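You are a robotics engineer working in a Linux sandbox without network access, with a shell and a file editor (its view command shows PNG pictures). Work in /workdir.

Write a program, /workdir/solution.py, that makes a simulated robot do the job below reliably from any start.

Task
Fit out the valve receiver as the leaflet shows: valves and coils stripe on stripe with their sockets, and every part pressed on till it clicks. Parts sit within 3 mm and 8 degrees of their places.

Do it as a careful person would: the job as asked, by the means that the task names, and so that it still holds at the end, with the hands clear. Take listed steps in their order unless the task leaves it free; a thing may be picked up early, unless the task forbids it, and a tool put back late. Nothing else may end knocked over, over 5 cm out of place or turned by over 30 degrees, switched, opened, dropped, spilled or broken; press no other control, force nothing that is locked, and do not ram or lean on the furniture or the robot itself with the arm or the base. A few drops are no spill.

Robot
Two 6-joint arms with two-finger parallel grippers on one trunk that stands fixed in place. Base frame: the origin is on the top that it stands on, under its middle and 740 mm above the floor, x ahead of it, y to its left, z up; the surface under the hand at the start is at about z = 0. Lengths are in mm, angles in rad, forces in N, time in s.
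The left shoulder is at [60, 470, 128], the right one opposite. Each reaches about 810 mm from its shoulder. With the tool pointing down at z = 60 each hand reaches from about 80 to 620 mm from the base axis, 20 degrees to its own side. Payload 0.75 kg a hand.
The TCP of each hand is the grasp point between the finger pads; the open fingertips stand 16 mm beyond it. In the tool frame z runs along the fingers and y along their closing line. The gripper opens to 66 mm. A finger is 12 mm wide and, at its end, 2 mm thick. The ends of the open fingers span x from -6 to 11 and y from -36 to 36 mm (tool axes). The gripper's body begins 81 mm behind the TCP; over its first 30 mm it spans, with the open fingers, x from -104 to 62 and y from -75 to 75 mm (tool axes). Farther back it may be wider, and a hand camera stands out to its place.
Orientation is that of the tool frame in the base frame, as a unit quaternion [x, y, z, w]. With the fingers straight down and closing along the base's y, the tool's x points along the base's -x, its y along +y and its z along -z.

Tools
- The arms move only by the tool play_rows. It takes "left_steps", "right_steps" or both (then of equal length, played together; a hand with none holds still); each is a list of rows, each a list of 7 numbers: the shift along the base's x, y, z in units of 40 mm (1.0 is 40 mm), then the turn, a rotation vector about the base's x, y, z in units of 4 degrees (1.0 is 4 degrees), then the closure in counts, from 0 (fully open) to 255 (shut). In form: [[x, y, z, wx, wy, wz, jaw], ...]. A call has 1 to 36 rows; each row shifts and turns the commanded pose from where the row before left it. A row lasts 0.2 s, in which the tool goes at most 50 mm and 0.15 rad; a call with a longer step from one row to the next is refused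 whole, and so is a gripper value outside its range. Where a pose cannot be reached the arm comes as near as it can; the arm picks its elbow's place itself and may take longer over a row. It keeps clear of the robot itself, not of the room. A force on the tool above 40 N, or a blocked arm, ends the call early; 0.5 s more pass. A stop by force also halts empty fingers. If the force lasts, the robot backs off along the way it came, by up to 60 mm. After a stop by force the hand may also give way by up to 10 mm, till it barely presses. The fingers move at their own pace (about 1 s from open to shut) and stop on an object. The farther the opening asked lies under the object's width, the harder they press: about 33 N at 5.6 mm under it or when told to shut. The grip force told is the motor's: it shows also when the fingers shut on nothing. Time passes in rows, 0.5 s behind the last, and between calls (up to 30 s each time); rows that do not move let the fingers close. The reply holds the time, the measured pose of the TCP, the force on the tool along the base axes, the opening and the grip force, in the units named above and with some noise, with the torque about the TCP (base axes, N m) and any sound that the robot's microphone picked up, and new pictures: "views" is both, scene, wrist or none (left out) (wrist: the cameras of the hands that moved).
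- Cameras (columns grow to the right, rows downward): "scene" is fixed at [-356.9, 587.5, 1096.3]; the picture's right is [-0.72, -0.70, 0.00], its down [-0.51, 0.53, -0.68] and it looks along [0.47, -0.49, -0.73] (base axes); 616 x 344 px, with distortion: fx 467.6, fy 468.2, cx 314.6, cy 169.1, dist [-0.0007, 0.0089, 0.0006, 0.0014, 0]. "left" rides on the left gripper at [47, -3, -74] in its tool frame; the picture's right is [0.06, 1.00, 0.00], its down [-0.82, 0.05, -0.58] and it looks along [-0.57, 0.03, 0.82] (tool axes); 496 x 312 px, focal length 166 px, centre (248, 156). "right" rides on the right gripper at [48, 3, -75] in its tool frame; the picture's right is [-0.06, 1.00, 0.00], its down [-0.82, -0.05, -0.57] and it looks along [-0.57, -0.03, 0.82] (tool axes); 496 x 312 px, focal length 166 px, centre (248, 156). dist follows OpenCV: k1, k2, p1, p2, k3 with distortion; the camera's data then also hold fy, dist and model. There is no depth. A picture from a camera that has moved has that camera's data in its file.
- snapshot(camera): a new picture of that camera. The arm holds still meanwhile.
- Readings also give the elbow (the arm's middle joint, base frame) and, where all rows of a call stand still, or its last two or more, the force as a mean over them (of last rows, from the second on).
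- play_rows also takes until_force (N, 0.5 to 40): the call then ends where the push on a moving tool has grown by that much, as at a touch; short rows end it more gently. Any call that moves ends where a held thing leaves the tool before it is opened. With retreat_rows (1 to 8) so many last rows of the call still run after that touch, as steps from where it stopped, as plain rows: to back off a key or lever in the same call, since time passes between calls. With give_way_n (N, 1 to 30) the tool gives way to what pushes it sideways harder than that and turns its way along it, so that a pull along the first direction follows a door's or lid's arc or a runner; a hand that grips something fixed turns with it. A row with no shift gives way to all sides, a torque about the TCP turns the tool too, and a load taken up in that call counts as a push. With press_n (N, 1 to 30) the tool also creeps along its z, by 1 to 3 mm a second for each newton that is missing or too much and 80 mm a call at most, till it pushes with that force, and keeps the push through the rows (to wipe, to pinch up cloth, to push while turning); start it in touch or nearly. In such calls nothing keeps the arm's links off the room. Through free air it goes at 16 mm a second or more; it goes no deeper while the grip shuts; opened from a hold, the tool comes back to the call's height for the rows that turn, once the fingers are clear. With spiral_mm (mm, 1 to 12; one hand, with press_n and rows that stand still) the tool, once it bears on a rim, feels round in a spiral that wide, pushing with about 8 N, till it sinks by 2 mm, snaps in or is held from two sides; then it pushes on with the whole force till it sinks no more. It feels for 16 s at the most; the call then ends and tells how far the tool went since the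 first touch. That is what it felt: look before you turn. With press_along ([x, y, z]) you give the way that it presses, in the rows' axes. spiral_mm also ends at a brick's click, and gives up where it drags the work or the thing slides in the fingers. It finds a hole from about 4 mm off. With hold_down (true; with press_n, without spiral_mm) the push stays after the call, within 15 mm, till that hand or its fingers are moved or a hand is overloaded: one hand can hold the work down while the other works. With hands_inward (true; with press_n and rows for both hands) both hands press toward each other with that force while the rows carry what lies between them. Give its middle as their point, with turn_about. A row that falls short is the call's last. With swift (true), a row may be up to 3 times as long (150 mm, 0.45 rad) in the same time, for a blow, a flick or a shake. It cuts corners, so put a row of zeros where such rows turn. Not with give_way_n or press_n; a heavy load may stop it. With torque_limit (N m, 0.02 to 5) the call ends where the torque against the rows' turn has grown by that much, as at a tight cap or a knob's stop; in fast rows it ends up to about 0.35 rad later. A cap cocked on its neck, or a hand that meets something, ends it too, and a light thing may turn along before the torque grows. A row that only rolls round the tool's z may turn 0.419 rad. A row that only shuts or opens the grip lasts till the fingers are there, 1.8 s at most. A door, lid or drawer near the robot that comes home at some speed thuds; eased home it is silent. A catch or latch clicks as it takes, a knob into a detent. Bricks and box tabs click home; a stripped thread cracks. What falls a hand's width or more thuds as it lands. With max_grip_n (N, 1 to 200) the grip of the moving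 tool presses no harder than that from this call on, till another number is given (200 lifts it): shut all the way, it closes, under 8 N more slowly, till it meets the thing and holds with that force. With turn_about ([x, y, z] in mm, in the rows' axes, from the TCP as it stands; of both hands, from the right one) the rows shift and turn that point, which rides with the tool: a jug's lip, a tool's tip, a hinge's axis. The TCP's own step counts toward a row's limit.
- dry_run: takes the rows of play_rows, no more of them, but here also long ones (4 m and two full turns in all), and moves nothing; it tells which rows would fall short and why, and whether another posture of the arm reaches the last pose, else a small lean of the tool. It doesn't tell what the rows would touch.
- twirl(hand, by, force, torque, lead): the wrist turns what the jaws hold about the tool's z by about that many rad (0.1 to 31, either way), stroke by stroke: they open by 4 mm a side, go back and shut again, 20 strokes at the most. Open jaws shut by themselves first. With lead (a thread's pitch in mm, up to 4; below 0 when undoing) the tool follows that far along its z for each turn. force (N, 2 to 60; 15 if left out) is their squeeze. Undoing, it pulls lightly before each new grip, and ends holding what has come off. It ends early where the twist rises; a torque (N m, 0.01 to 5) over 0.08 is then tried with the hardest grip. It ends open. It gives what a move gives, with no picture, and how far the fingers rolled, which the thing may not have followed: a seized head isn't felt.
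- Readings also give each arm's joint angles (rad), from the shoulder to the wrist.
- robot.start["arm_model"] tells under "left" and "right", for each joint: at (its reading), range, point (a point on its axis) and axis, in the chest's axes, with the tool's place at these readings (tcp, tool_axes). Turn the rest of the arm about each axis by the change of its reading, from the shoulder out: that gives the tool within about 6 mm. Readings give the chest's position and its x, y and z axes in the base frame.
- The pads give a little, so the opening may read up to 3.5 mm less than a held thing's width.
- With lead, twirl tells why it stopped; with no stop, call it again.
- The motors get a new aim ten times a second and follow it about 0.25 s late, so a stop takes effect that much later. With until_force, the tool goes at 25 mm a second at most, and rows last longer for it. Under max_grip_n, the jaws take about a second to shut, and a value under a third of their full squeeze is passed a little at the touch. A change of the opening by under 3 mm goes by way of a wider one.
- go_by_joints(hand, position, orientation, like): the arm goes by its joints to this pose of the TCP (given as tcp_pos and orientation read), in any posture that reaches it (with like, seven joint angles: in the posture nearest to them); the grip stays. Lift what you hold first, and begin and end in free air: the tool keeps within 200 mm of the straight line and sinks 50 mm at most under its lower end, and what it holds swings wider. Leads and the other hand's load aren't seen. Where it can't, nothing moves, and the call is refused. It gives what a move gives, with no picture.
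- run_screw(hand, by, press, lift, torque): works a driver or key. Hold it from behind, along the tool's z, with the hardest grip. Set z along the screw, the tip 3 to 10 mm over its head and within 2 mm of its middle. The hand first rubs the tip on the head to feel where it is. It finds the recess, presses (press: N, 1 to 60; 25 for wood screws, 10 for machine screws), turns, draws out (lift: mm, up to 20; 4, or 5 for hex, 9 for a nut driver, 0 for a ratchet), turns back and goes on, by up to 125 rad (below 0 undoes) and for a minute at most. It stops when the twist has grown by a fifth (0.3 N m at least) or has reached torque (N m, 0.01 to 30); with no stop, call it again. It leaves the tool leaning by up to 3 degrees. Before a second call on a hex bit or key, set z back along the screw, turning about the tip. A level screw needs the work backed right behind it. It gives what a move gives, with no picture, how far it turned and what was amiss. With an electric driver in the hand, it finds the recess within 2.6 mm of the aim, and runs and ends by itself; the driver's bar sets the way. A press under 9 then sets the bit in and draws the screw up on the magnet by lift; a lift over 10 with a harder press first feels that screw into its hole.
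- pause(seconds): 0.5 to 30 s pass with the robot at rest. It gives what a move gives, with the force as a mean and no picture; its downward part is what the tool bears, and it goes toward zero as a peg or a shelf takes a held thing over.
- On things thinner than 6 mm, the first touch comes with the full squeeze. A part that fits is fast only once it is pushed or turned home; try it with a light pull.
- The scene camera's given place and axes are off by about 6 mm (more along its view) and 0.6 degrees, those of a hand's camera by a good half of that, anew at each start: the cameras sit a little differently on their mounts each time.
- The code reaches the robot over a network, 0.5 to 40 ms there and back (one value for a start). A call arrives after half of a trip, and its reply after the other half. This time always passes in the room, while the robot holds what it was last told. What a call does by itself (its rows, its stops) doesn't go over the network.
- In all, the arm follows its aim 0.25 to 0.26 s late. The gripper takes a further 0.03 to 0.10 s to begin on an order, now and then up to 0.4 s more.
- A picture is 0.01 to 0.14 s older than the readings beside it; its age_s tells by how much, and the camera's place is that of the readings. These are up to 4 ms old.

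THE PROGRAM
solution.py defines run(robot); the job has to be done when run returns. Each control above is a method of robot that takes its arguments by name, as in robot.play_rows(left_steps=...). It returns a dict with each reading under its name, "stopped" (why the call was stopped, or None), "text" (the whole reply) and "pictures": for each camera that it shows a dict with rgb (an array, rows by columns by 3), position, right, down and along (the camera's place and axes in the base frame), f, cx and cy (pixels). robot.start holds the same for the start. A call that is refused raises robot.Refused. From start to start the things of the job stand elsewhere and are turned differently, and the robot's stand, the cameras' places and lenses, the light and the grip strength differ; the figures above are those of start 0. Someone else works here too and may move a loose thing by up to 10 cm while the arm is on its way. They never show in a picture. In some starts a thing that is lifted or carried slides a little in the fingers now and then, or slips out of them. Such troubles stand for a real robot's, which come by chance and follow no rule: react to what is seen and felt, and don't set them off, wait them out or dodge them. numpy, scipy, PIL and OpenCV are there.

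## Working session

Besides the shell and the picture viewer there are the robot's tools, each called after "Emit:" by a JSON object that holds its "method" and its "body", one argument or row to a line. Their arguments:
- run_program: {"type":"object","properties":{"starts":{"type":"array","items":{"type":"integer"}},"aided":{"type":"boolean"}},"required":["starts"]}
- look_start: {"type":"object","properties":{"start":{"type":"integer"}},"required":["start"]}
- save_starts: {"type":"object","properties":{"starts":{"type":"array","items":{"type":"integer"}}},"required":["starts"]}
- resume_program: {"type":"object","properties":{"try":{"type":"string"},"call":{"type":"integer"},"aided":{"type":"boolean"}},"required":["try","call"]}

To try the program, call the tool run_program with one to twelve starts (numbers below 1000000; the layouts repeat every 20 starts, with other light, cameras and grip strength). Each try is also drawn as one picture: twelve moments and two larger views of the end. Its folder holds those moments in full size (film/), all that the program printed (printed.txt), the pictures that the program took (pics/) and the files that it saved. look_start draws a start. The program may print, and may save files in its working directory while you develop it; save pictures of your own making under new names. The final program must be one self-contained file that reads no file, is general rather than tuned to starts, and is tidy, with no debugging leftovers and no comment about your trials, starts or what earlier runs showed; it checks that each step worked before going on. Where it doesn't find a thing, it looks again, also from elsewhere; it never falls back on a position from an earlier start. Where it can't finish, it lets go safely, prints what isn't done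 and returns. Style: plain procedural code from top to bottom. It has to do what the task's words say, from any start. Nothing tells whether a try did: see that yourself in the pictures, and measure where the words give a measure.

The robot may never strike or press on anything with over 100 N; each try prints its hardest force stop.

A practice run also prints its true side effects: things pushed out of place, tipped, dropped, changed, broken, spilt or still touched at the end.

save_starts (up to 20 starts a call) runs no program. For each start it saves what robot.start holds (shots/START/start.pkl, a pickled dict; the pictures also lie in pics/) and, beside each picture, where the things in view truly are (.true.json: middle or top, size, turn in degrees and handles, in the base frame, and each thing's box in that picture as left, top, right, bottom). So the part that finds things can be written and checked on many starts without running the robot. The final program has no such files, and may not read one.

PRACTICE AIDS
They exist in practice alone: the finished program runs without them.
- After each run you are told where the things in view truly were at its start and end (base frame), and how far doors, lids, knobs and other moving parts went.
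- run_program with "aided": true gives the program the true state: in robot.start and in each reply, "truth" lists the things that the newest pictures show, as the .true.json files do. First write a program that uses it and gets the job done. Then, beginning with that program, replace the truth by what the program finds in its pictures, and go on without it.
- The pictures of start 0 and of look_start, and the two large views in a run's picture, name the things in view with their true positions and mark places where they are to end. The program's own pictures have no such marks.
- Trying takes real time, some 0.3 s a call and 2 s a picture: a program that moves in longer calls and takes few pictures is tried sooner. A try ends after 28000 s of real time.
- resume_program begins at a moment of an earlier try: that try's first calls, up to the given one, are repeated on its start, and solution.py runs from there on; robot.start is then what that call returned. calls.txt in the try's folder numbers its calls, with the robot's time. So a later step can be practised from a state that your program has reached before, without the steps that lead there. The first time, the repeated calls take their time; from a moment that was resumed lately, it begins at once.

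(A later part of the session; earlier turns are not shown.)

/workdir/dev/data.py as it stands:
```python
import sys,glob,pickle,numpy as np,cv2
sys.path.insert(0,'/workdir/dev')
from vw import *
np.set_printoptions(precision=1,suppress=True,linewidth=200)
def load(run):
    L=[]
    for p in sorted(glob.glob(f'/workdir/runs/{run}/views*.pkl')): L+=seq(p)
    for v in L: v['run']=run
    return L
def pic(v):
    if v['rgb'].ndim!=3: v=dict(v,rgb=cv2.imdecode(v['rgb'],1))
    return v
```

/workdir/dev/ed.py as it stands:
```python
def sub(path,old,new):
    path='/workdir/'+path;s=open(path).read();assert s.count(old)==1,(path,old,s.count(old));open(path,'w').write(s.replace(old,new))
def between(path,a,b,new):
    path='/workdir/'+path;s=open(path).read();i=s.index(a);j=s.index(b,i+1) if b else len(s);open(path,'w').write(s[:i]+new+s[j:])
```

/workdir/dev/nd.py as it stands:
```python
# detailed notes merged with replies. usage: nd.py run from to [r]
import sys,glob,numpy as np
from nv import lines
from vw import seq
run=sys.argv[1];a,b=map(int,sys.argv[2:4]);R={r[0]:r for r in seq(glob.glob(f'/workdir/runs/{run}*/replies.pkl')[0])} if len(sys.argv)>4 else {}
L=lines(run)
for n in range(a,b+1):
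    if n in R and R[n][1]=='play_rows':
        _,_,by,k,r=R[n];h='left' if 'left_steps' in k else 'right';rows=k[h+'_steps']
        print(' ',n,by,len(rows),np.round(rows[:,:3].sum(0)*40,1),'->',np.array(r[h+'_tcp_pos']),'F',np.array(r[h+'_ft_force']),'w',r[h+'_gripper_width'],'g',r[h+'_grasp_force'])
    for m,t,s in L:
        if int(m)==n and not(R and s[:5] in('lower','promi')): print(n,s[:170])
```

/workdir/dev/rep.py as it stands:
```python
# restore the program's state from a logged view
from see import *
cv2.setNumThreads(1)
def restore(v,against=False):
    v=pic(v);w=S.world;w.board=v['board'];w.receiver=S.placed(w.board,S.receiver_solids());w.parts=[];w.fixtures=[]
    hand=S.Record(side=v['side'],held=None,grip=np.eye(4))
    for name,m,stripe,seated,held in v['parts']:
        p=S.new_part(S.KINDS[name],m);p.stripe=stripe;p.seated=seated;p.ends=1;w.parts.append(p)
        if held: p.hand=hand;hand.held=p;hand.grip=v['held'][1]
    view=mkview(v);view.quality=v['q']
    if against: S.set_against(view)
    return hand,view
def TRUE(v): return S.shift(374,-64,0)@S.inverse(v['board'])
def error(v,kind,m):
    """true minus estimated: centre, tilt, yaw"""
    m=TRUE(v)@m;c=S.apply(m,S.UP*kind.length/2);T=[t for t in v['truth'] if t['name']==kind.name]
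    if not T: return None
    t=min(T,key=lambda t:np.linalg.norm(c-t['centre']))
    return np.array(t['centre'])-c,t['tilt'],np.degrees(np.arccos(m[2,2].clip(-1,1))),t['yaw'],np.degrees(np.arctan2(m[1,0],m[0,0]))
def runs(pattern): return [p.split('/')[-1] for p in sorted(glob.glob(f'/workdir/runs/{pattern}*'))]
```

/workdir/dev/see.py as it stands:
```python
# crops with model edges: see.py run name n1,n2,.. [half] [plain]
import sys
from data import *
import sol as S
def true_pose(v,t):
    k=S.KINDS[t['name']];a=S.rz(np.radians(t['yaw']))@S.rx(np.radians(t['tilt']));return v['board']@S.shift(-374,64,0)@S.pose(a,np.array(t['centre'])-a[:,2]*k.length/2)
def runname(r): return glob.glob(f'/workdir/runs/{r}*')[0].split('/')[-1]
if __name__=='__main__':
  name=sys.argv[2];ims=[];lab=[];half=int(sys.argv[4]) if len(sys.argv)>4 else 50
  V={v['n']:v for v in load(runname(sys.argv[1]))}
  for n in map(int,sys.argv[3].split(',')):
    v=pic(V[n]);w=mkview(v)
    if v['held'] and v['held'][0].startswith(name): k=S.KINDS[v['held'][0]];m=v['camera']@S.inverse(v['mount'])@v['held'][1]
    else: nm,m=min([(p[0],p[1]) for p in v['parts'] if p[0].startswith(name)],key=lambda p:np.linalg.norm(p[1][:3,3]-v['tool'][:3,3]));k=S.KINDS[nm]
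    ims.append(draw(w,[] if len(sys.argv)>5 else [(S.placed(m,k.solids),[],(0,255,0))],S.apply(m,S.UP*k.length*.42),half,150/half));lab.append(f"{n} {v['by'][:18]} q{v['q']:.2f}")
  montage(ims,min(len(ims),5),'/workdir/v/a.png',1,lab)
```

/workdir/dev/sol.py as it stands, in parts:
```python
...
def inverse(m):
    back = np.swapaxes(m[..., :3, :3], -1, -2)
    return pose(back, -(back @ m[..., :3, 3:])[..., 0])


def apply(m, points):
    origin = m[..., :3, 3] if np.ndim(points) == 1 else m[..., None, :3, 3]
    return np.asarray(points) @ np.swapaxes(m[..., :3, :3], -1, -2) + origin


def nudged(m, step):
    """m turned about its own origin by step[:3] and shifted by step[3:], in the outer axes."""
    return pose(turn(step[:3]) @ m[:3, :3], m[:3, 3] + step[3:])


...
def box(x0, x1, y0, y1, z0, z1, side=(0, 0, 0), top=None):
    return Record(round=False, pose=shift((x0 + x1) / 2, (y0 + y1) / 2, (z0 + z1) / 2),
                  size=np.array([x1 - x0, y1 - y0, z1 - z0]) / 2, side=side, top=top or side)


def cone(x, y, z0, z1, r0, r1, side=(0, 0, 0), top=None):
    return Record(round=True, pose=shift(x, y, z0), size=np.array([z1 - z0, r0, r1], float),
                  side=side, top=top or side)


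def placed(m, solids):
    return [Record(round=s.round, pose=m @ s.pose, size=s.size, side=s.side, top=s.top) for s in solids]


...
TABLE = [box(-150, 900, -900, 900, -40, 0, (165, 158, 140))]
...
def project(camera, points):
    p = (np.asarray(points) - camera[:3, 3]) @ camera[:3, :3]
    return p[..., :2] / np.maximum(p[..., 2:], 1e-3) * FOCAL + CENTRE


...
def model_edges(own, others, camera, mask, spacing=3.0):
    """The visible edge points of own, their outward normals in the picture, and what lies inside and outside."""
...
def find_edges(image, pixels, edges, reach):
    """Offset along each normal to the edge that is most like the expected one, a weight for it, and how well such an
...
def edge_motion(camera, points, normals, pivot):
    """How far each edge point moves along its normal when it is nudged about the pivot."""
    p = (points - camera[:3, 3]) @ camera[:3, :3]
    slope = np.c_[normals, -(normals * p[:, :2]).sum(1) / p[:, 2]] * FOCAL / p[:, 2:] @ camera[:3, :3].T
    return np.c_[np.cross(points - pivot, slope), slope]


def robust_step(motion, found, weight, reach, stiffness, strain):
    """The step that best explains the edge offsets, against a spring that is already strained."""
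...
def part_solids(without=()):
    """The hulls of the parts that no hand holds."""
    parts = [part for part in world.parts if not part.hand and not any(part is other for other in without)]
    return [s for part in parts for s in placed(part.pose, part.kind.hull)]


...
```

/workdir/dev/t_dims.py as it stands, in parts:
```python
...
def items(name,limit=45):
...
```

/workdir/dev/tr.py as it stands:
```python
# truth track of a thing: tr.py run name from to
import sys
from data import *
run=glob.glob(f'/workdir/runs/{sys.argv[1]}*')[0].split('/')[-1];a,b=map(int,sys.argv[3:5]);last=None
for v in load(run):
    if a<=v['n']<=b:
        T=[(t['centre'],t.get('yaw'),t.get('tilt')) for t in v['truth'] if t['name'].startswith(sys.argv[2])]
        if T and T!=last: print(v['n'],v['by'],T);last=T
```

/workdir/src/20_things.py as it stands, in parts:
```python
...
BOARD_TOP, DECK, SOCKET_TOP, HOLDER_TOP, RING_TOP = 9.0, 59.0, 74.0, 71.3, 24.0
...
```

```bash
cd /workdir; python3 dev/build.py dev/dbg.py; cat dev/build.py; cat > dev/ba3.py <<'E'
# bundle adjustment of the receiver model with socket xy fixed
from rep import *
from sol import *
import sol as S
P0=dict(deck=59,sock=74,sr=17.5,hold=71.3,hx=7.6,hy=15.1,ring=24,rr=15.1,ri=11.4,cx0=-88,cx1=88,cy0=-145,cy1=145,bx=160,by=290,
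 tx0=22.5,tx1=81.5,ty0=-137.6,ty1=-68.7,tz=120.5,kx=-16.2,ky=-124,kz=102,kr=13.1,sx0=-156,sx1=-146.4,sy0=-55.3,sy1=53.4,dot=14,dr=2.2,hole=4,lx0=17,lx1=11.4,ly=15,
 nut=4.3,nr=6.4,sh=20.7,shr=3,slz=20.2,sld=5.4,slw=3.4,sll=15,slx=-100.2,sly0=-252.3,sly1=-186.3,str=1.6,
 **{f'r{i}{a}':v/1.012 for i,r in enumerate(S.RINGS) for a,v in zip('xy',r)})
SO=[(58,116),(58,52),(58,-12),(0,84),(-2,14),(-8,-56)];HO=[(-62,40),(-62,-16)];SH=[(-58,112),(-58,-100)]
def model(d):
    p=Record(**d);wood, wood_side = (145, 114, 80), (60, 46, 33);B=9
    s=[box(-p.bx,p.bx,-p.by,p.by,0,B,(110, 85, 58), (58, 80, 100)),box(p.cx0,p.cx1,p.cy0,p.cy1,B,p.deck,(42, 47, 48), (98, 103, 99)),
       box(p.tx0,p.tx1,p.ty0,p.ty1,p.deck,p.tz,(25,25,25),(42,42,42)),cone(p.kx,p.ky,p.deck,p.kz,p.kr,p.kr,(75, 75, 73), (125, 125, 122)),box(p.sx0,p.sx1,p.sy0,p.sy1,B,B+.2,(185, 185, 175))]
    for x,y in SO: s+=[cone(x,y,p.deck,p.sock,p.sr,p.sr,(32, 21, 16), (70, 48, 40)),cone(x,y,p.sock,p.sock+.1,p.hole,p.hole,(10,8,8)),cone(x-p.dot,y,p.sock,p.sock+.2,p.dr,p.dr,(190, 185, 175)),box(x-p.sr-.4,x-p.sr+.5,y-p.str,y+p.str,p.deck+1.5,p.sock-1.2,(140, 138, 130))]
    for (x,y),l in zip(HO,((48, 66, 115), (165, 128, 45))): s+=[box(x-p.hx,x+p.hx,y-p.hy,y+p.hy,p.deck,p.hold,(105, 100, 90), (215, 212, 197)),box(x-p.lx0,x-p.lx1,y-p.ly,y+p.ly,p.deck,p.deck+.2,l)]
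    for x,y in SH: s+=[cone(x,y,p.deck,p.deck+p.nut,p.nr,p.nr,(55, 46, 27), (110, 86, 40)),cone(x,y,p.deck+p.nut,p.deck+p.sh,p.shr,p.shr,(72, 68, 60), (135, 135, 133))]
    for i in range(6):
        x,y=d[f'r{i}x'],d[f'r{i}y'];s+=[cone(x,y,B,p.ring,p.rr,p.rr,wood_side,wood),cone(x,y,p.ring,p.ring+.1,p.ri,p.ri,(45,41,35))]
    for y in (p.sly0,p.sly1): s+=[box(p.slx+e-p.slw,p.slx+e+p.slw,y-p.sll,y+p.sll,B,p.slz,wood_side,wood) for e in(-p.sld,p.sld)]
    return s
def remap(pts,owner,A,Bs):
    out=pts.copy()
    for i in np.unique(owner):
        a,b=A[i],Bs[i]
        if np.array_equal(a.size,b.size) and np.array_equal(a.pose,b.pose): continue
        k=owner==i;l=apply(inverse(a.pose),pts[k])
        if a.round:
            t=l[:,2:]/a.size[0];l=np.c_[l[:,:2]*(b.size[1]+t*(b.size[2]-b.size[1]))/(a.size[1]+t*(a.size[2]-a.size[1])),t*b.size[0]]
        else: l=l*b.size/a.size
        out[k]=apply(b.pose,l)
    return out
if __name__=='__main__':
  VS=[]
  for r in runs('017'):
    if r[-2:] in('43','42'): continue
    L=[v for v in load(r) if v['q']>.45];L=L[::len(L)//45+1]
    for v in L:
        hand,view=restore(v);back=inverse(v['board']);mask=view.mask.copy()
        if hand.held:
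            hull=cv2.convexHull(np.rint(np.clip(project(v['mount'],apply(hand.grip,hand.held.kind.points)),-3000,3000)).astype(np.int32));cv2.fillConvexPoly(mask,hull,1);cv2.polylines(mask,[hull],True,1,9)
        c=back@v['camera'];c[:2,3]/=1.012;c[2,3]=59+(c[2,3]-59)/1.012
        VS.append(Record(image=view.image.astype(np.uint8),mask=mask.astype(np.uint8),cam=c,others=placed(back,part_solids())+TABLE,key=(r,v['side']),q=v['q']))
  print(len(VS));P=dict(P0);names=list(P);keys=sorted({v.key for v in VS});F={k:np.array([166.,247.5,155.5]) for k in keys};free=len(sys.argv)>1
  for reach in(3,2,1.5,1.5,1.5):
    A=model(P);Bs=[model({**P,n:P[n]+.1}) for n in names];N=len(names)+3*len(keys);H=np.eye(N)*.5;g=np.zeros(N);qs=[]
    if not free: H[len(names):,len(names):]*=1e12
    for v in VS:
        S.FOCAL=F[v.key][0];S.CENTRE=F[v.key][1:];im=v.image.astype(np.float32)
        for it in range(2):
            e=model_edges(A,v.others,v.cam,v.mask.astype(np.float32));px=project(v.cam,e.points);f,w,_=find_edges(im,px,e,reach)
            M=edge_motion(v.cam,e.points,e.normals,v.cam[:3,3]);st,tr,inf=robust_step(-M,f,w,reach,np.eye(6)*1e-3,np.zeros(6));v.cam=nudged(v.cam,st)
        res=f+M@st;J=np.zeros((len(f),N));qs.append(tr.mean())
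        for j,b in enumerate(Bs): J[:,j]=((remap(e.points,e.owner,A,b)-e.points)*M[:,3:]).sum(1)/.1
        k=len(names)+3*keys.index(v.key);J[:,k]=((px-S.CENTRE)*e.normals).sum(1)/S.FOCAL;J[:,k+1:k+3]=e.normals
        J=J-M@np.linalg.solve(inf+1e-6*np.eye(6),M.T@(tr[:,None]*J));H+=J.T@(tr[:,None]*J);g+=J.T@(tr*res)
    d=np.linalg.solve(H,g)
    for n,x in zip(names,d): P[n]+=x
    for i,k in enumerate(keys): F[k]=F[k]+d[len(names)+3*i:][:3]
    print(reach,'q %.3f'%np.mean(qs),'max step %.2f'%np.abs(d).max(),flush=True)
  print(' '.join(f'{n}={P[n]:.1f}' for n in names));print([np.round(f,2).tolist() for f in F.values()])
E
cd dev; (time python3 ba3.py > /tmp/ba_a.txt 2>&1) 2>/dev/null & python3 ba3.py free > /tmp/ba_b.txt 2>&1; wait; tail -9 /tmp/ba_a.txt /tmp/ba_b.txt 2>/dev/null || (cat /tmp/ba_a.txt; cat /tmp/ba_b.txt)
```

```text
import glob,sys
s=''.join(open(f).read() for f in sorted(glob.glob('/workdir/src/*.py')))
open('/workdir/dev/sol.py','w').write(s)
if len(sys.argv)>1: s='import os\nos.environ["OPENBLAS_NUM_THREADS"]="1"\n'+s+'\n\n'+open(sys.argv[1]).read()
open('/workdir/solution.py','w').write(s.rstrip()+'\n')
116
3 q 0.597 max step 1.49
2 q 0.581 max step 0.60
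1.5 q 0.538 max step 0.24
1.5 q 0.548 max step 0.15
1.5 q 0.553 max step 0.08
deck=58.9 sock=74.3 sr=17.5 hold=71.2 hx=7.6 hy=14.9 ring=24.3 rr=14.9 ri=11.4 cx0=-87.2 cx1=87.1 cy0=-144.2 cy1=143.8 bx=157.9 by=287.5 tx0=22.3 tx1=81.6 ty0=-137.6 ty1=-68.6 tz=119.9 kx=-16.0 ky=-123.7 kz=101.4 kr=13.0 sx0=-155.6 sx1=-146.0 sy0=-55.2 sy1=55.2 dot=14.1 dr=1.9 hole=3.9 lx0=16.9 lx1=11.0 ly=15.0 nut=4.6 nr=6.3 sh=20.5 shr=2.6 slz=20.7 sld=5.4 slw=3.5 sll=14.8 slx=-100.1 sly0=-251.8 sly1=-185.8 str=1.7 r0x=-5.0 r0y=190.1 r1x=-5.0 r1y=255.1 r2x=-5.1 r2y=-185.9 r3x=-5.1 r3y=-251.9 r4x=97.9 r4y=-183.9 r5x=97.9 r5y=-249.9
[[166.0, 247.5, 155.5], [166.0, 247.5, 155.5], [166.0, 247.5, 155.5], [166.0, 247.5, 155.5], [166.0, 247.5, 155.5], [166.0, 247.5, 155.5], [166.0, 247.5, 155.5], [166.0, 247.5, 155.5]]
116
3 q 0.597 max step 1.43
2 q 0.582 max step 0.59
1.5 q 0.540 max step 0.23
1.5 q 0.550 max step 0.14
1.5 q 0.555 max step 0.08
deck=58.9 sock=74.3 sr=17.5 hold=71.2 hx=7.6 hy=14.9 ring=24.3 rr=14.9 ri=11.4 cx0=-87.2 cx1=87.1 cy0=-144.2 cy1=143.8 bx=157.9 by=287.6 tx0=22.3 tx1=81.6 ty0=-137.6 ty1=-68.6 tz=119.9 kx=-16.0 ky=-123.7 kz=101.4 kr=13.0 sx0=-155.6 sx1=-146.1 sy0=-55.2 sy1=55.1 dot=14.1 dr=1.9 hole=3.9 lx0=16.9 lx1=11.0 ly=15.0 nut=4.6 nr=6.3 sh=20.5 shr=2.6 slz=20.6 sld=5.4 slw=3.5 sll=14.8 slx=-100.1 sly0=-251.9 sly1=-185.8 str=1.7 r0x=-5.0 r0y=190.1 r1x=-5.0 r1y=255.2 r2x=-5.1 r2y=-186.0 r3x=-5.1 r3y=-252.0 r4x=98.0 r4y=-184.0 r5x=97.9 r5y=-250.0
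[[166.86, 247.97, 155.93], [165.81, 247.38, 155.28], [165.33, 247.79, 155.64], [165.4, 247.52, 155.24], [165.91, 247.49, 156.07], [165.56, 247.59, 155.65], [165.91, 247.2, 155.94], [165.8, 247.51, 155.32]]
```

```bash
cd /workdir; python3 - <<'E'
import sys;sys.path.insert(0,'dev')
from ed import *
between('src/20_things.py','BOARD_TOP, DECK','TABLE =','''BOARD_TOP, DECK, SOCKET_TOP, HOLDER_TOP, RING_TOP, RING_FOOT = 9.0, 59.0, 74.3, 71.2, 24.3, 11.0
SOCKETS = {"V1": (58, 116), "RED": (58, 52), "V2": (58, -12), "GREEN": (0, 84), "OUTPUT": (-2, 14), "RECT": (-8, -56)}
HOLDERS = {"BLUE": (-62, 40), "YELLOW": (-62, -16)}
SHAFTS = {"GAIN": (-58, 112), "TUNE": (-58, -100)}
RINGS = [(-5, 190), (-5, 255), (-5, -186), (-5, -252), (98, -184), (98, -250)]
SLOTS = [(-100, -252), (-100, -186)]
''')
between('src/20_things.py','    solids = [box(-160','    return solids','''    solids = [box(-158, 158, -287.5, 287.5, 0, BOARD_TOP, (110, 85, 58), (58, 80, 100)),
              box(-87.2, 87.2, -144, 144, BOARD_TOP, DECK, (42, 47, 48), (98, 103, 99)),
              box(22.3, 81.6, -137.6, -68.6, DECK, 120, (25, 25, 25), (42, 42, 42)),
              cone(-16, -123.7, DECK, 101.4, 13, 13, (75, 75, 73), (125, 125, 122)),
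              box(-155.6, -146, -55.2, 55.2, BOARD_TOP, BOARD_TOP + 0.2, (185, 185, 175))]
    for x, y in SOCKETS.values():
        solids += [cone(x, y, DECK, SOCKET_TOP, 17.5, 17.5, (32, 21, 16), (70, 48, 40)),
                   cone(x, y, SOCKET_TOP, SOCKET_TOP + 0.1, 3.9, 3.9, (10, 8, 8)),
                   cone(x - 14.1, y, SOCKET_TOP, SOCKET_TOP + 0.2, 1.9, 1.9, (190, 185, 175)),
                   box(x - 17.9, x - 17, y - 1.7, y + 1.7, DECK + 1.5, SOCKET_TOP - 1.2, (140, 138, 130))]
    for (x, y), label in zip(HOLDERS.values(), ((48, 66, 115), (165, 128, 45))):
        solids += [box(x - 7.6, x + 7.6, y - 15, y + 15, DECK, HOLDER_TOP, (105, 100, 90), (215, 212, 197)),
                   box(x - 17, x - 11, y - 15, y + 15, DECK, DECK + 0.2, label)]
    for x, y in SHAFTS.values():
        solids += [cone(x, y, DECK, DECK + 4.6, 6.3, 6.3, (55, 46, 27), (110, 86, 40)),
                   cone(x, y, DECK + 4.6, DECK + 20.5, 2.6, 2.6, (72, 68, 60), (135, 135, 133))]
    for x, y in RINGS:
        solids += [cone(x, y, BOARD_TOP, RING_TOP, 14.9, 14.9, wood_side, wood),
                   cone(x, y, RING_TOP, RING_TOP + 0.1, 11.4, 11.4, (45, 41, 35))]
    for x, y in SLOTS:
        solids += [box(x + d - 3.5, x + d + 3.5, y - 15, y + 15, BOARD_TOP, 20.7, wood_side, wood) for d in (-5.4, 5.4)]
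''')
E
cd dev; python3 nv.py 017_start40 | cut -c1-260; python3 nv.py 017_start45 | cut -c1-260
```

```text
 P49(0.81 0.81 0.70 0.69 0.67 0.59 0.50 0.45 0.79 0.60 0.59 0.45) P68(0.69 0.66 0.52 0.46 0.61 0.60 0.44) P84(0.69 0.58 0.51 0.59) #early
84 fluted  11l: . . o62ssll shut-3 g |95 flat10 g sllll down #0
104 small v 11l: . . o60ssl shut-2 g |114 ring11 g ssllllll down
126 small v 2l: .
129 small v 1l: .
131 small v 4l: .
133 small v 5l: .
136 small v 4l: . . o48ssl shut-2 g |147 FIT2 g ssslll!p . left[-1.0 0.0 1.3] #1
159 small v 14r: . . o60ssl shut-3 g |170 ring13 g.44 sslllll down
181 small v 3r: . . o48ssl shut-1 g |192 FIT2 g sll!p . left[-0.5 0.4 1.6] #2
201 screeni 2l: . . o66ssl shut-2 g |212 FIT2 g sssllllllllll!l . left[1.1 0.0 2.4] #3
231 screeni 5l:
231 screeni 6l:
231 screeni 9r: . . o66ssl shut-4 g |242 FIT7 g |243 flat11 g |244 flat12 g |245 flat12 g |246 flat12 g
249 LOST screening can [172.5 133.8 0.4] P264(0.59) P269(0.66)
269 screeni 3l: . . o66ssl shut-4 g |279 FIT3 g slllllllllll!p . left[-1.8 3.4 1.6] #4
298 red coi 24r: . . o37ssl shut-2 g |309 ring20 g.32 sllllll down
321 red coi 10r: . . o65sll shut-2 g |332 FIT11 g slllllrrr!p . left[-0.1 -0.1 0.7] #5
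347 green c 34r: .50 . o65sll
355 green c 33r: .38 . o65ssl shut+2 g.31 |365 ring14 g.18 NOTFREE g.27 |368 ring14 g.19 NOTFREE g.20 |371 ring19 g.22 NOTFREE g.22 |374 ring22 g.20 NOTFREE g.21 |377 lay27 g.33 slll down
386 green c 11l: .21
389 LOST green coil [163.0 5.7 16.5] P401(0.84)
401 green c 11l: . . o62ssl shut-2 g |411 ring11 g sslllll down
422 green c 1l: .43
425 green c 2l: .54 .46 o65ssl shut-0 g |435 FIT1 g sslll!p . left[-0.1 -0.0 -0.4] #6
447 tall va 14r: . . o62ssll shut-1 g |459 ring14 g slllll down
469 tall va 4r: .51
472 tall va 6r: .39
475 tall va 7r: .
478 tall va 7r: .27
481 LOST tall valve [377.4 -320.1 70.1] P492(0.58) P497(0.50) P507(0.49) P517(0.40) P552(0.49) P562(0.53) P568(0.54)
568 tall va 7r: .44
570 tall va 3r: .41
573 tall va 6r: .52 .52 o66ssll shut-1 g |585 FIT7 g sssslllrrr g sslll!p . left[-0.0 -1.1 3.4] #7
608 black m 7r: .
610 black m 4r: .
612 black m 7r: . . o65sll shut-2 g |623 FIT7 g ssslll!p . left[-3.3 -0.2 -0.6] #8
636 yellow  9r: . -0.23
640 LOST yellow crystal [568.1 -402.4 3.2] P652(0.60) P657(0.58)
657 yellow  4r: . . o52slll shut-0 g |668 FIT4 g sssllrrr g ssllrrr g ssllrrr g ssllrrr g sssllrrr g ssllrrr g |726 lay19 g slll down
734 yellow  2r: . . o52slll shut-0 g |745 FIT3 g sssll!p . left[-0.4 0.0 0.4] #9
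756 blue cr 14r: . . o34ssl shut+1 g |767 FIT3 g slllr!r . left[-2.3 -0.0 1.4] #10
779 fluted  0l: . . o62ssl shut-3 g |790 FIT1 g sllllp!p . left[0.3 0.2 3.6] #11
803 fluted  1r: . . o48sll shut-1 g |814 FIT2 g sslll!l . left[0.1 0.0 2.7]
 P51(0.94 0.87 0.86 0.84 0.80 0.80 0.79 0.68 0.89 0.83 0.92 0.64) #early
51 small v 30l: . . o60ssl shut-1 g |61 lay27 g slll down #0
69 small v 19r: . . o46ssl shut-2 g |81 ring20 g sslllll down
92 small v 9r: . . o62ssl shut-2 g |103 FIT9 g sssslllrr!p . left[-1.2 -1.4 1.3] #1
118 small v 27l: . . o62ssl shut-1 g |129 lay27 g slll down
138 small v 12r: . . o60ssll shut+1 g |150 ring13 g ssllllll down
162 small v 2r: . . o62ssl shut-0 g |173 FIT3 g sssllll!l . left[2.1 -0.6 -0.5] #2
186 screeni 2l: . . o66ssl shut-4 g |197 FIT2 g ssllllllll!p . left[0.7 0.2 1.9] #3
213 screeni 1r: . . o66ssl shut-4 g |224 FIT2 g sslllllllllll!p . left[-1.2 -1.1 0.8] #4
243 red coi 9r: .
245 red coi 10l: . . o65sssl shut-1 g |257 ring20 g.35 sslllll down
268 red coi 10l: .50 .44 o65ssl shut-2 g |278 FIT10 g ssslllr!r . left[-2.8 0.8 -0.4] #5
291 green c 27r: . . o62ss shut-2 g |301 lay25 g slll down
309 green c 11r: . . o62ssl shut-0 g |319 ring12 g slllllrrlll down
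334 green c 1l: . . o65ssl shut-0 g |345 FIT1 g ssssllll!p . left[-0.4 0.2 0.5] #6
359 tall va 16r: . . o61sll shut+3 g |370 ring16 g.37 sllllll down
382 tall va 6r: .
385 tall va 3r: .32
388 LOST tall valve [488.1 -312.6 70.0] P399(0.52) P404(0.66)
404 tall va 7r: .
406 tall va 7r: . . o66ssl shut-2 g |416 FIT7 g slll!p .52 left[-0.9 -0.4 2.4] #7
426 black m 3r: .
428 black m 8r: . . o65ssl shut-2 g.12 |438 ring14 !!stopped in row 1 (right hand): the held thing l
442 LOST black metal valve [202.9 -231.0 42.1] P453(0.67)
453 black m 18r: .
455 black m 22r:
455 black m 24r: . . o44ssll shut-2 g |466 ring17 g sslllll down
478 black m 6r: .
481 black m 5r: . . o65ssl shut-2 g |491 FIT5 g ssslll!p . left[-0.3 -0.2 1.1] #8
503 yellow  5r: . . o52ssll shut-0 g |514 FIT5 g slll!p .50 left[-8.5 1.0 -0.4] #9
524 blue cr 11r: . . o54sll shut-0 g |535 FIT5 g ssll!p . left[1.9 0.1 -0.1] #10
546 fluted  0l: . . o62sssl shut-1 g |558 FIT1 g ssllll!p . left[0.4 -0.2 1.8] #11
570 fluted  7l: . . o48ssll shut-2 g |581 FIT6 g sssllll!r .00 left[0.0 0.0 0.0]
```

```bash
cd /workdir/dev; python3 nv.py 017_start41 | cut -c1-300 | grep -E "FIT|LOST" | head -40; echo; python3 nv.py 017_start42 | cut -c1-300 | grep -E "FIT|LOST" | head -30;  python3 nv.py 017_start44 | cut -c1-300 | grep -E "FIT" | head -20
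```

```text
147 small v 3r: . . o62ssl shut-1 g |157 FIT3 g ssllllrrpp!p . left[-2.5 -2.3 0.8] #1
194 LOST small valve [268.4 184.9 29.2] P205(0.92)
255 small v 5r: . . o62ssl shut-3 g |266 FIT5 g sslll!l . left[1.6 -0.1 -0.8] #2
277 screeni 2l: . . o66ssl shut-4 g |288 FIT1 g ssslllllllllll!p . left[-1.1 1.2 0.5] #3
308 screeni 2r: . . o66ssl shut-4 g |319 FIT2 g sslllllllllll!p . left[-0.4 -0.7 -0.1] #4
378 red coi 9r: . . o65sll shut-2 g |388 FIT14 g sslllpp!p !!None pop !!None pop -0.13 left[0.0 0.0 0.0]
401 LOST red coil [436.7 -13.4 101.0] P415(0.80) P421(0.77) P427(0.80)
427 LOST red coil [540.2 -33.9 21.9] P439(0.83) P445(0.83) P451(0.83)
451 LOST red coil [540.2 -33.9 21.6] P463(0.83) P469(0.83) P474(0.83) #5
478 green c 3r: . . o65ssl shut-1 g |488 FIT3 g ssslll!p . left[-0.3 -0.5 -0.1] #6
525 tall va 4r: . .51 o66ssl shut+0 g |535 FIT3 g sllll!p . left[-1.1 -1.2 2.9] #7
568 black m 5r: . . o65ssl shut-2 g |579 FIT5 g sllll!p . left[0.2 -0.4 -0.2] #8
590 yellow  6r: . . o32sll shut-0 g |600 FIT3 g slllrrr g sslllrrr g sslllrrr g ssllrrrppppppppp !!stopped in row 3 (right hand): the held thing l PULL
661 LOST yellow crystal [318.1 -76.9 19.4] P674(0.73)
674 yellow  2r: . . o52ssl shut-0 g |684 FIT2 g slllppppppp !!stopped in row 4 (right hand): the held thing l PULL
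710 LOST yellow crystal [314.9 -77.2 19.4] P724(0.77)
724 yellow  2r: .46 . o52ssl shut-0 !!None pop g |734 FIT2 g ssllppppppp! !!stopped in row 1 (right hand): the held thing l PULL
761 LOST yellow crystal [316.6 -75.8 19.4] P775(0.67)
775 yellow  2r: .37 . o52ssll shut-1 !!None pop g |786 FIT2 g sllllpppppp! !!stopped in row 3 (right hand): the held thing l PULL
815 LOST yellow crystal [305.3 -78.0 19.0] P828(0.75)
828 yellow  2r: .49 . o52ssll shut-0 !!None pop g |839 FIT2 g sllllppppppp !!stopped in row 4 (right hand): the held thing l PULL !!None pop
867 LOST yellow crystal [310.4 -79.5 19.4] P880(0.83)
880 yellow  2r: .53 . o52ssll! shut-1 !!None pop g |891 FIT2 g ssllpppppppp! . left[-0.1 0.2 0.1] #9
911 LOST blue crystal [508.3 -23.0 13.5] P924(0.53) P929(0.73)
929 LOST blue crystal [509.1 -22.8 12.5] P941(0.76) #10
941 fluted  0l: . . o62ssll shut-2 g |952 FIT1 g ssllllp!p . left[-0.0 0.1 3.4] #11
965 fluted  1r: . . o62ssl shut-1 g |976 FIT2 g ssllll!p . left[0.8 0.1 1.0]

148 small v 3r: . . o62ssll shut-0 g |159 FIT7 g slllllrrrp!p . left[-2.5 -3.4 -0.1] #1
216 small v 2r: . . o62sll shut-1 g |227 FIT3 g sslllll!p . left[0.8 0.3 -0.4] #2
240 screeni 2l: . . o66ssl shut-1 g |251 FIT2 g sslllllllllll!p . left[-0.9 1.3 0.4] #3
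270 screeni 4l: . . o54sl shut-2 g |279 FIT6 g  g |282 flat11 g slll down
290 screeni 1r: . . o66ssl shut-1 g |301 FIT2 g slllllllllll!p . left[-1.1 -1.2 0.4] #4
342 red coi 10r: . . o65sll shut-2 g |353 FIT11 g ssllll!p !!None pop . left[-0.1 -0.4 0.6]
365 LOST red coil [435.6 -11.4 101.6] P378(0.69)
378 red coi 13r: .52 .50 o51ssl shut-1 !!None pop g |388 FIT9 g ssslll!p . left[1.6 -0.6 -0.8] #5
425 green c 2r: . .50 o65ssll shut-1 g |436 FIT2 g.43 ssssll!ll . left[-0.3 -0.1 0.3] #6
469 LOST tall valve [370.7 189.4 71.2] P480(0.23) P486(0.18) P491(0.25) P497(0.25) P531(0.58) P536(0.22) P541(0.22) P546(0.31) P580(0.21) P586(0.26) P592(0.65)
617 black m 2r: . . o65ssl shut-1 g |627 FIT1 g sslll!p . left[-0.3 0.3 0.8] #8
638 yellow  4r: . . o52ssl shut-1 g |648 FIT3 g ssll!p . left[0.1 -0.1 0.1] #9
658 blue cr 5r: . . o52slll shut-1 g |670 FIT4 g slllrrr g ssllrrr g sslllrpppppppp PULL g sslllrp PULL g ssllpppppppp PULL g.42 sslllp PULL g.38 |776 FIT1005llllllllllllll
794 LOST blue crystal [170.4 -332.4 2.4] P806(0.88)
861 blue cr 2r: . . o52ssl shut-1 g |871 FIT2 g ssllpppppppp! !!stopped in row 1 (right hand): the held thing l PULL !!None pop
900 LOST blue crystal [315.5 -20.3 19.4] P913(0.90)
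913 blue cr 2r: . . o38ssl! shut-0 !!None pop g |923 FIT1 g ssllr!r . left[0.4 -0.0 -0.6] #10
934 fluted  0l: . . o48ssl shut-2 g |945 FIT0 g sllllp!p . left[0.0 0.4 3.2] #11
961 LOST fluted knob [196.9 222.5 14.4] P972(0.88)
972 fluted  2r: . . o62ssl shut-3 g |982 FIT4 g ssllll!p . left[0.3 0.1 1.6]
96 small v 3l: . . o62sll shut-0 g |107 FIT3 g slllll!p . left[-0.1 0.2 0.2] #1
166 small v 2r: . . o48ssl shut-1 g |176 FIT3 g sslllp!p . left[1.3 -0.3 1.1] #2
188 screeni 1l: . . o66ssl shut-1 g |199 FIT2 g ssllllllllll!p . left[-0.7 0.7 0.0] #3
217 screeni 7l: . . o66ss shut-4 g |226 FIT3 g ssslllllllllll!p . left[-0.9 2.5 1.0] #4
249 red coi 9r: . . o65ssl shut-1 g |260 FIT15 g  g |263 ring18 g sslllll down
274 red coi 9r: . . o65ssl shut-0 g |284 FIT10 g sllllppppppppp !!stopped in row 3 (right hand): the held thing l PULL
325 red coi 16l: . .50 o45sl shut-1 g |334 FIT9 g sslll!p . left[3.8 1.2 -1.2] #5
367 green c 16r: . . o66sll shut+0 g.27 |377 FIT8 g.19 ssslllrppppppppp PULL !!stopped in row 4 (right hand): the held thing l
540 green c 1l: . .45 o65sll shut-1 g |550 FIT1 g slll!p . left[-0.5 0.1 0.4] #6
585 tall va 3r: .47 .46 o66sll shut-0 g.37 |595 FIT4 g ssllll!p !!None pop . left[-1.3 -1.4 2.3]
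878 yellow  2r: . . o52slll shut-1 g |889 FIT2 g ssllppppppp! !!stopped in row 3 (right hand): the held thing l PULL
930 yellow  2r: .50 . o52ssl shut-0 !!None pop g |940 FIT2 g slllpppppp !!stopped in row 4 (right hand): the held thing l PULL
978 yellow  2r: .54 . o52ssl shut-1 !!None pop g |988 FIT2 g ssllppppppp !!stopped in row 4 (right hand): the held thing l PULL
1027 yellow  2r: .54 . o52ssl shut-0 !!None pop g |1037 FIT2 g sslllppppppp! !!stopped in row 3 (right hand): the held thing l PULL
1079 yellow  2r: .49 . o52sll shut-0 !!None pop g |1089 FIT2 g sssllrrpppppppp !!stopped in row 4 (right hand): the held thing l PULL
1132 yellow  2r: . . o52ssl shut-1 g |1142 FIT1 g sslllpppppp! !!None pop !!stopped in row 3 (right hand): the held thing l PULL
1183 yellow  2r: . . o52ssl shut-0 g |1193 FIT1 g ssllppppppp !!stopped in row 2 (right hand): the held thing l PULL
1235 yellow  2r: .54 . o52ssll! shut-0 !!None pop g |1246 FIT2 g sslllpppppp! !!stopped in row 3 (right hand): the held thing l PULL
1293 yellow  2r: .52 . o52ssl shut-1 !!None pop g |1303 FIT1 g sslllppppppp! !!stopped in row 3 (right hand): the held thing l PULL
1346 yellow  2r: .52 . o52ssl shut-0 !!None pop g |1356 FIT2 g ssllppppppp !!stopped in row 4 (right hand): the held thing l PULL !!None pop
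```

```bash
cd /workdir/dev; python3 nd.py 017_start44 888 910 r | cut -c1-190; python3 tr.py 017_start44 yellow 888 945 | cut -c1-140; grep -n "!!" ../runs/017_start44/notes.txt | sed -n '12,22p' | cut -c1-200
```

```text
  888 rise 2 [-1.1  7.  53.5] -> [ 155.4 -227.8   57.3] F [-0.3 -0.6 -3.8] w 19.5 g 33.2
889    true held [1.3 1.6 -0.1] -135.00 89
889 share 0.69 0.69
889 grip 0.40 19.50 [23.4 0.1 30.5] [-0.80 0.00 -0.60] stripe 0.00 0.00
889 target 2.27 True [345.3 -120.8 62.3] [0.00 0.00 1.00]
  890 travel 25 [147.6 137.6  55.9] -> [302.9 -84.2 118.4] F [-0.1  1.1  2. ] w 19.5 g 33.1
891    true held [0.8 0.6 -1.7] 89.00 4
891 share 0.69 0.69
891 grip 0.31 19.50 [23.3 0.0 31.5] [-0.83 0.00 -0.56] stripe 0.00 0.00
891 line up (332,-121,99 h0 l55 r0) True
  892 swoop 7 [-4.2 -0.8 -3.8] -> [297.7 -86.3 113.5] F [-0.3  1.   2.5] w 19.5 g 33.2
892 swoop [-1.4 -1.0 6.8] [0.0 0.2 0.1] 2.50
  893 swoop 7 [ 1.3  1.  -2.8] -> [298.1 -85.1 110.5] F [-0.4  1.1  2. ] w 19.5 g 33.0
893 swoop [-1.0 0.3 3.8] [0.0 0.1 0.2] 2.00
  894 lower 3 [ 0.  0. -6.] -> [298.3 -85.3 104.8] F [-0.5  0.8  2.3] w 19.5 g 32.9
  895 lower 3 [ 0.  0. -6.] -> [298.6 -85.5  98.6] F [-0.2  1.4  2. ] w 19.5 g 32.8
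  896 rock 7 [-0.9 -1.2 -4. ] -> [298.6 -86.   95.4] F [-1.5  3.4  6.2] w 19.5 g 32.8
896 push [-0.3 -0.9 -0.2] [-0.3 -0.6 -0.0] 4.20 []
  897 rock 7 [-0.9 -1.2 -4. ] -> [298.5 -86.3  95.3] F [-0.1  3.2  8.4] w 19.5 g 33.2
897 push [-0.2 -0.9 -0.3] [-0.0 -0.9 0.2] 6.40 []
  898 rock 7 [-0.9 -1.2 -4. ] -> [298.4 -86.6  95.1] F [-0.6  3.9 11.3] w 19.5 g 33.4
898 push [-0.1 -0.8 -0.4] [0.5 -1.2 0.2] 9.30 []
  899 rock 7 [-0.9 -1.2 -4. ] -> [298.2 -86.8  95. ] F [-1.4  1.8 15.5] w 19.5 g 33.8
899 push [-0.2 -0.7 -0.5] [0.7 -1.4 0.6] 13.50 []
  900 rock 7 [-0.9 -1.2 -4. ] -> [298.1 -86.8  94.9] F [-1.   1.9 18.4] w 19.5 g 32.9
900 push [-0.3 -0.5 -0.5] [0.9 -1.6 0.6] 16.40 []
  901 rock 7 [-0.9 -1.2 -4. ] -> [298.  -87.   94.7] F [-0.4  3.2 21.7] w 19.5 g 32.9
901 push [-0.0 -0.4 -0.6] [1.3 -2.3 1.0] 19.70 []
  902 rock 7 [-0.9 -1.2 -4. ] -> [298.  -86.8  94.4] F [-1.5  3.  25.8] w 19.5 g 33.0
902 push [0.2 -0.1 -0.7] [1.4 -2.8 1.1] 23.80 []
  903 push_home 2 [0.9 1.2 4. ] -> [298.  -86.8  94.4] F [-0.4  0.4 21.1] w 19.5 g 33.0
  904 push_home 2 [0.9 1.2 4. ] -> [298.2 -86.6  94.5] F [-0.6 -0.8 18.1] w 19.5 g 33.0
  905 push_home 2 [0.9 1.2 4. ] -> [298.4 -86.5  94.7] F [ 0.3 -1.7 14.9] w 19.5 g 32.8
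  906 push_home 2 [0.9 1.2 4. ] -> [298.5 -86.5  94.7] F [ 1.1 -1.1 12.2] w 19.5 g 33.6
  907 holds_fast 4 [0. 0. 0.] -> [297.3 -86.6  90.2] F [1.9 3.8 4.4] w 20.1 g 3.0
907 !! play_rows None snap
  908 holds_fast 3 [0. 0. 6.] -> [297.2 -86.6  90. ] F [3.  5.1 0.6] w 20.1 g 3.1
  909 holds_fast 3 [0. 0. 6.] -> [296.5 -86.8  90.1] F [ 5.6  9.7 -5.6] w 20.9 g 5.0
  910 holds_fast 3 [0. 0. 6.] -> [293.4 -86.9  93.9] F [ 2.4  8.9 -3.3] w 21.5 g 2.2
889 check_grip/pick_up [([172.0, -238.0, 49.0], -135.0, 89)]
891 check_grip/press_home [([314.0, -80.0, 103.0], 89.0, 4)]
912 holds_fast/press_home [([312.0, -81.0, 81.0], 90.0, 0)]
940 check_grip/pick_up [([313.0, -79.0, 129.0], 90.0, 0)]
942 check_grip/press_home [([306.0, -80.0, 111.0], 89.0, 11)]
565:604 1159 !! play_rows None snap
567:605 1161 !! play_rows None pop
714:907 1908 !! play_rows None snap
715:911 1913 !! play_rows stopped in row 3 (right hand): the held thing left the tool; the commanded pose is now the measured one None
731:939 1960 !! play_rows None pop
750:956 1983 !! play_rows stopped in row 4 (right hand): the held thing left the tool; the commanded pose is now the measured one snap
766:987 2038 !! play_rows None pop
786:1005 2063 !! play_rows stopped in row 4 (right hand): the held thing left the tool; the commanded pose is now the measured one snap
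802:1036 2112 !! play_rows None pop
823:1056 2139 !! play_rows None snap
824:1057 2141 !! play_rows stopped in row 3 (right hand): the held thing left the tool; the commanded pose is now the measured one None
```

```bash
cd /workdir/dev; cat ../runs/017_*/notes.txt | grep '!!' | sed 's/.*\(None\|measured one\|N)\) //' | sort | uniq -c | sort -rn | head; python3 nd.py 017_start42 357 366 r | cut -c1-170; python3 tr.py 017_start42 red 355 390 | cut -c1-140;  python3 nd.py 017_start44 599 607 r | cut -c1-170; python3 tr.py 017_start44 tall 596 640 | cut -c1-140
```

```text
     74 snap
     24 None
     23 pop
      1 thud
  357 swoop 7 [ 0.8 -1.  -5.6] -> [431.4 -16.8 141.6] F [ 7.9 12.1  1.6] w 27.8 g 33.3
357 swoop [-0.3 0.1 5.6] [0.1 -0.1 0.1] 1.60
  358 lower 3 [ 0.  0. -6.] -> [431.4 -17.5 135.2] F [ 7.9 12.8  1.5] w 27.8 g 32.9
  359 lower 3 [ 0.  0. -6.] -> [431.2 -17.4 131.2] F [ 6.6 10.3  1.9] w 27.8 g 32.5
  360 lower 3 [ 0.  0. -6.] -> [430.9 -16.8 126.7] F [ 4.8 10.2  1.4] w 27.8 g 33.1
  361 lower 3 [ 0.   0.  -4.5] -> [431.1 -17.1 122.9] F [6.2 9.5 1.4] w 27.8 g 32.4
  362 rock 7 [-0.9 -1.1 -4. ] -> [430.7 -18.2 121.3] F [ 8.3 12.7  3.1] w 27.8 g 33.0
362 !! play_rows None snap
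362 push [-0.4 0.4 0.4] [1.3 -1.0 -0.5] 1.50 [snap]
  363 set_opening 2 [0. 0. 0.] -> [430.5 -19.2 121.8] F [4.3 7.3 1.3] w 42.8 g 0.1
363 !! play_rows None pop
  364 rise 4 [-2.6  5.  81.4] -> [430.4 -14.4 208.1] F [-3.3 -5.7 -3.2] w 42.8 g 0.1
365 left [-0.1 -0.4 0.6] [0.2 -0.8 -0.0]
365 LOST red coil [435.6 -11.4 101.6]
  366 travel 14 [-150.5 -411.9   53. ] -> [ 281.3 -425.6  269.6] F [ 3.  -0.4  2.9] w 42.8 g 0.0
355 check_grip/press_home [([433.0, -8.0, 125.0], -90.0, 2)]
365 leave_seated/press_home [([432.0, -12.0, 101.0], -91.0, 0)]
388 check_grip/pick_up [([432.0, -8.0, 190.0], -91.0, 1)]
390 check_grip/press_home [([432.0, -12.0, 137.0], -90.0, 1)]
  599 swoop 7 [ 1.2  0.6 -2. ] -> [369.  -54.6 115.1] F [-0.2  1.6  2. ] w 31.8 g 32.7
599 swoop [0.2 -0.5 6.5] [-0.0 -0.2 -0.0] 2.00
  600 lower 3 [ 0.  0. -6.] -> [369.1 -54.2 109.3] F [0.3 0.3 2.3] w 31.8 g 33.1
  601 lower 3 [ 0.  0. -6.] -> [369.9 -54.  104.1] F [0.1 0.2 2.9] w 31.8 g 33.7
  602 lower 3 [ 0.  0. -6.] -> [369.7 -54.4  97.8] F [0.9 0.3 2.8] w 31.8 g 33.1
  603 lower 3 [ 0.   0.  -3.3] -> [369.5 -54.5  95.2] F [-1.4 -1.4  4.8] w 31.8 g 32.8
  604 rock 7 [-1.  -1.1 -4. ] -> [369.8 -54.9  94.1] F [-5.  -3.4 11.1] w 32.0 g 33.6
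604 !! play_rows None snap
604 push [0.6 -0.3 0.5] [0.9 -0.4 -0.6] 9.10 [snap]
  605 set_opening 2 [0. 0. 0.] -> [369.7 -55.1  94.1] F [-1.3 -1.1  0. ] w 66.1 g 0.0
605 !! play_rows None pop
  606 rise 6 [-1.000e-01  5.000e-01  1.522e+02] -> [369.1 -54.2 225.4] F [ 1.2  0.9 -3.3] w 66.1 g 0.1
607 left [-1.3 -1.4 2.3] [-0.2 0.1 0.0]
607 LOST tall valve [404.7 -91.1 119.3]
597 check_grip/press_home [([373.0, -46.0, 140.0], -88.0, 6)]
607 leave_seated/press_home [([372.0, -51.0, 117.0], -89.0, 0)]
```

```bash
cd /workdir/dev; python3 - <<'E'
from data import *
import collections
for r in ['017_start4%d'%i for i in range(6)]:
    V=load(r);C=collections.defaultdict(collections.Counter)
    for v in V:
        for t in v['truth']:
            if 'foot_top_z' in t and 55<t['foot_top_z'][0]<68 and t.get('tilt',9)<5 and not (v['held'] and v['held'][0]==t['name']) and abs(t['centre'][0]-374)<70 and abs(t['centre'][1]+64)<125: C[t['name'][:7]][(t['centre'][2],*t['foot_top_z'],t['tilt'])]+=1
    print(r[-2:],{k:[tuple(int(x) for x in a)+(n,) for a,n in c.items()] for k,c in C.items()})
E
grep -n "" ../runs/017_start42/calls.txt | sed -n '360,364p' | cut -c1-250
```

```text
40 {'small v': [(102, 61, 143, 0, 335)], 'screeni': [(106, 59, 152, 0, 292)], 'red coi': [(101, 61, 141, 0, 131)], 'green c': [(101, 61, 141, 0, 71)], 'tall va': [(117, 61, 173, 0, 48)], 'black m': [(103, 61, 145, 0, 41)], 'yellow ': [(81, 61, 101, 0, 16)], 'blue cr': [(81, 61, 101, 0, 11)], 'fluted ': [(76, 66, 87, 0, 5)]}
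41 {'small v': [(102, 61, 143, 0, 344)], 'screeni': [(106, 59, 152, 0, 313)], 'green c': [(101, 61, 141, 0, 105)], 'tall va': [(117, 61, 173, 0, 95)], 'black m': [(103, 61, 145, 0, 86)], 'yellow ': [(82, 62, 102, 0, 7), (81, 61, 101, 0, 51)], 'fluted ': [(76, 66, 87, 0, 5)]}
42 {'small v': [(102, 61, 143, 0, 381)], 'screeni': [(106, 59, 152, 0, 333)], 'red coi': [(101, 61, 141, 0, 160)], 'green c': [(101, 61, 141, 0, 142)], 'black m': [(103, 61, 145, 0, 68)], 'yellow ': [(81, 61, 101, 0, 44)], 'blue cr': [(81, 61, 101, 0, 25)], 'fluted ': [(76, 66, 87, 0, 12)]}
43 {'small v': [(102, 61, 143, 0, 65), (107, 66, 149, 2, 1), (108, 67, 149, 2, 1), (105, 64, 146, 1, 1), (108, 67, 149, 1, 1)], 'screeni': [(106, 59, 152, 0, 43), (111, 64, 159, 2, 1), (112, 64, 159, 2, 1), (109, 62, 156, 1, 1), (112, 65, 159, 1, 1)]}
44 {'small v': [(102, 61, 143, 0, 654)], 'screeni': [(106, 59, 152, 0, 629)], 'red coi': [(102, 62, 142, 0, 7), (101, 61, 141, 0, 290)], 'green c': [(101, 61, 141, 0, 232)], 'tall va': [(117, 61, 173, 0, 222)], 'yellow ': [(81, 61, 101, 0, 51), (82, 62, 102, 0, 21)]}
45 {'small v': [(102, 61, 143, 0, 195)], 'screeni': [(106, 59, 152, 0, 171)], 'red coi': [(101, 61, 141, 0, 74)], 'green c': [(101, 61, 141, 0, 61)], 'tall va': [(117, 61, 173, 0, 42)], 'black m': [(103, 61, 145, 0, 21)], 'yellow ': [(81, 61, 101, 0, 16)], 'blue cr': [(81, 61, 101, 0, 11)], 'fluted ': [(76, 66, 87, 0, 5)]}
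360:360 639.6 s play_rows
361:361 640.7 s play_rows
362:362 642.7 s play_rows
363:363 643.8 s play_rows
364:364 645.2 s play_rows
```

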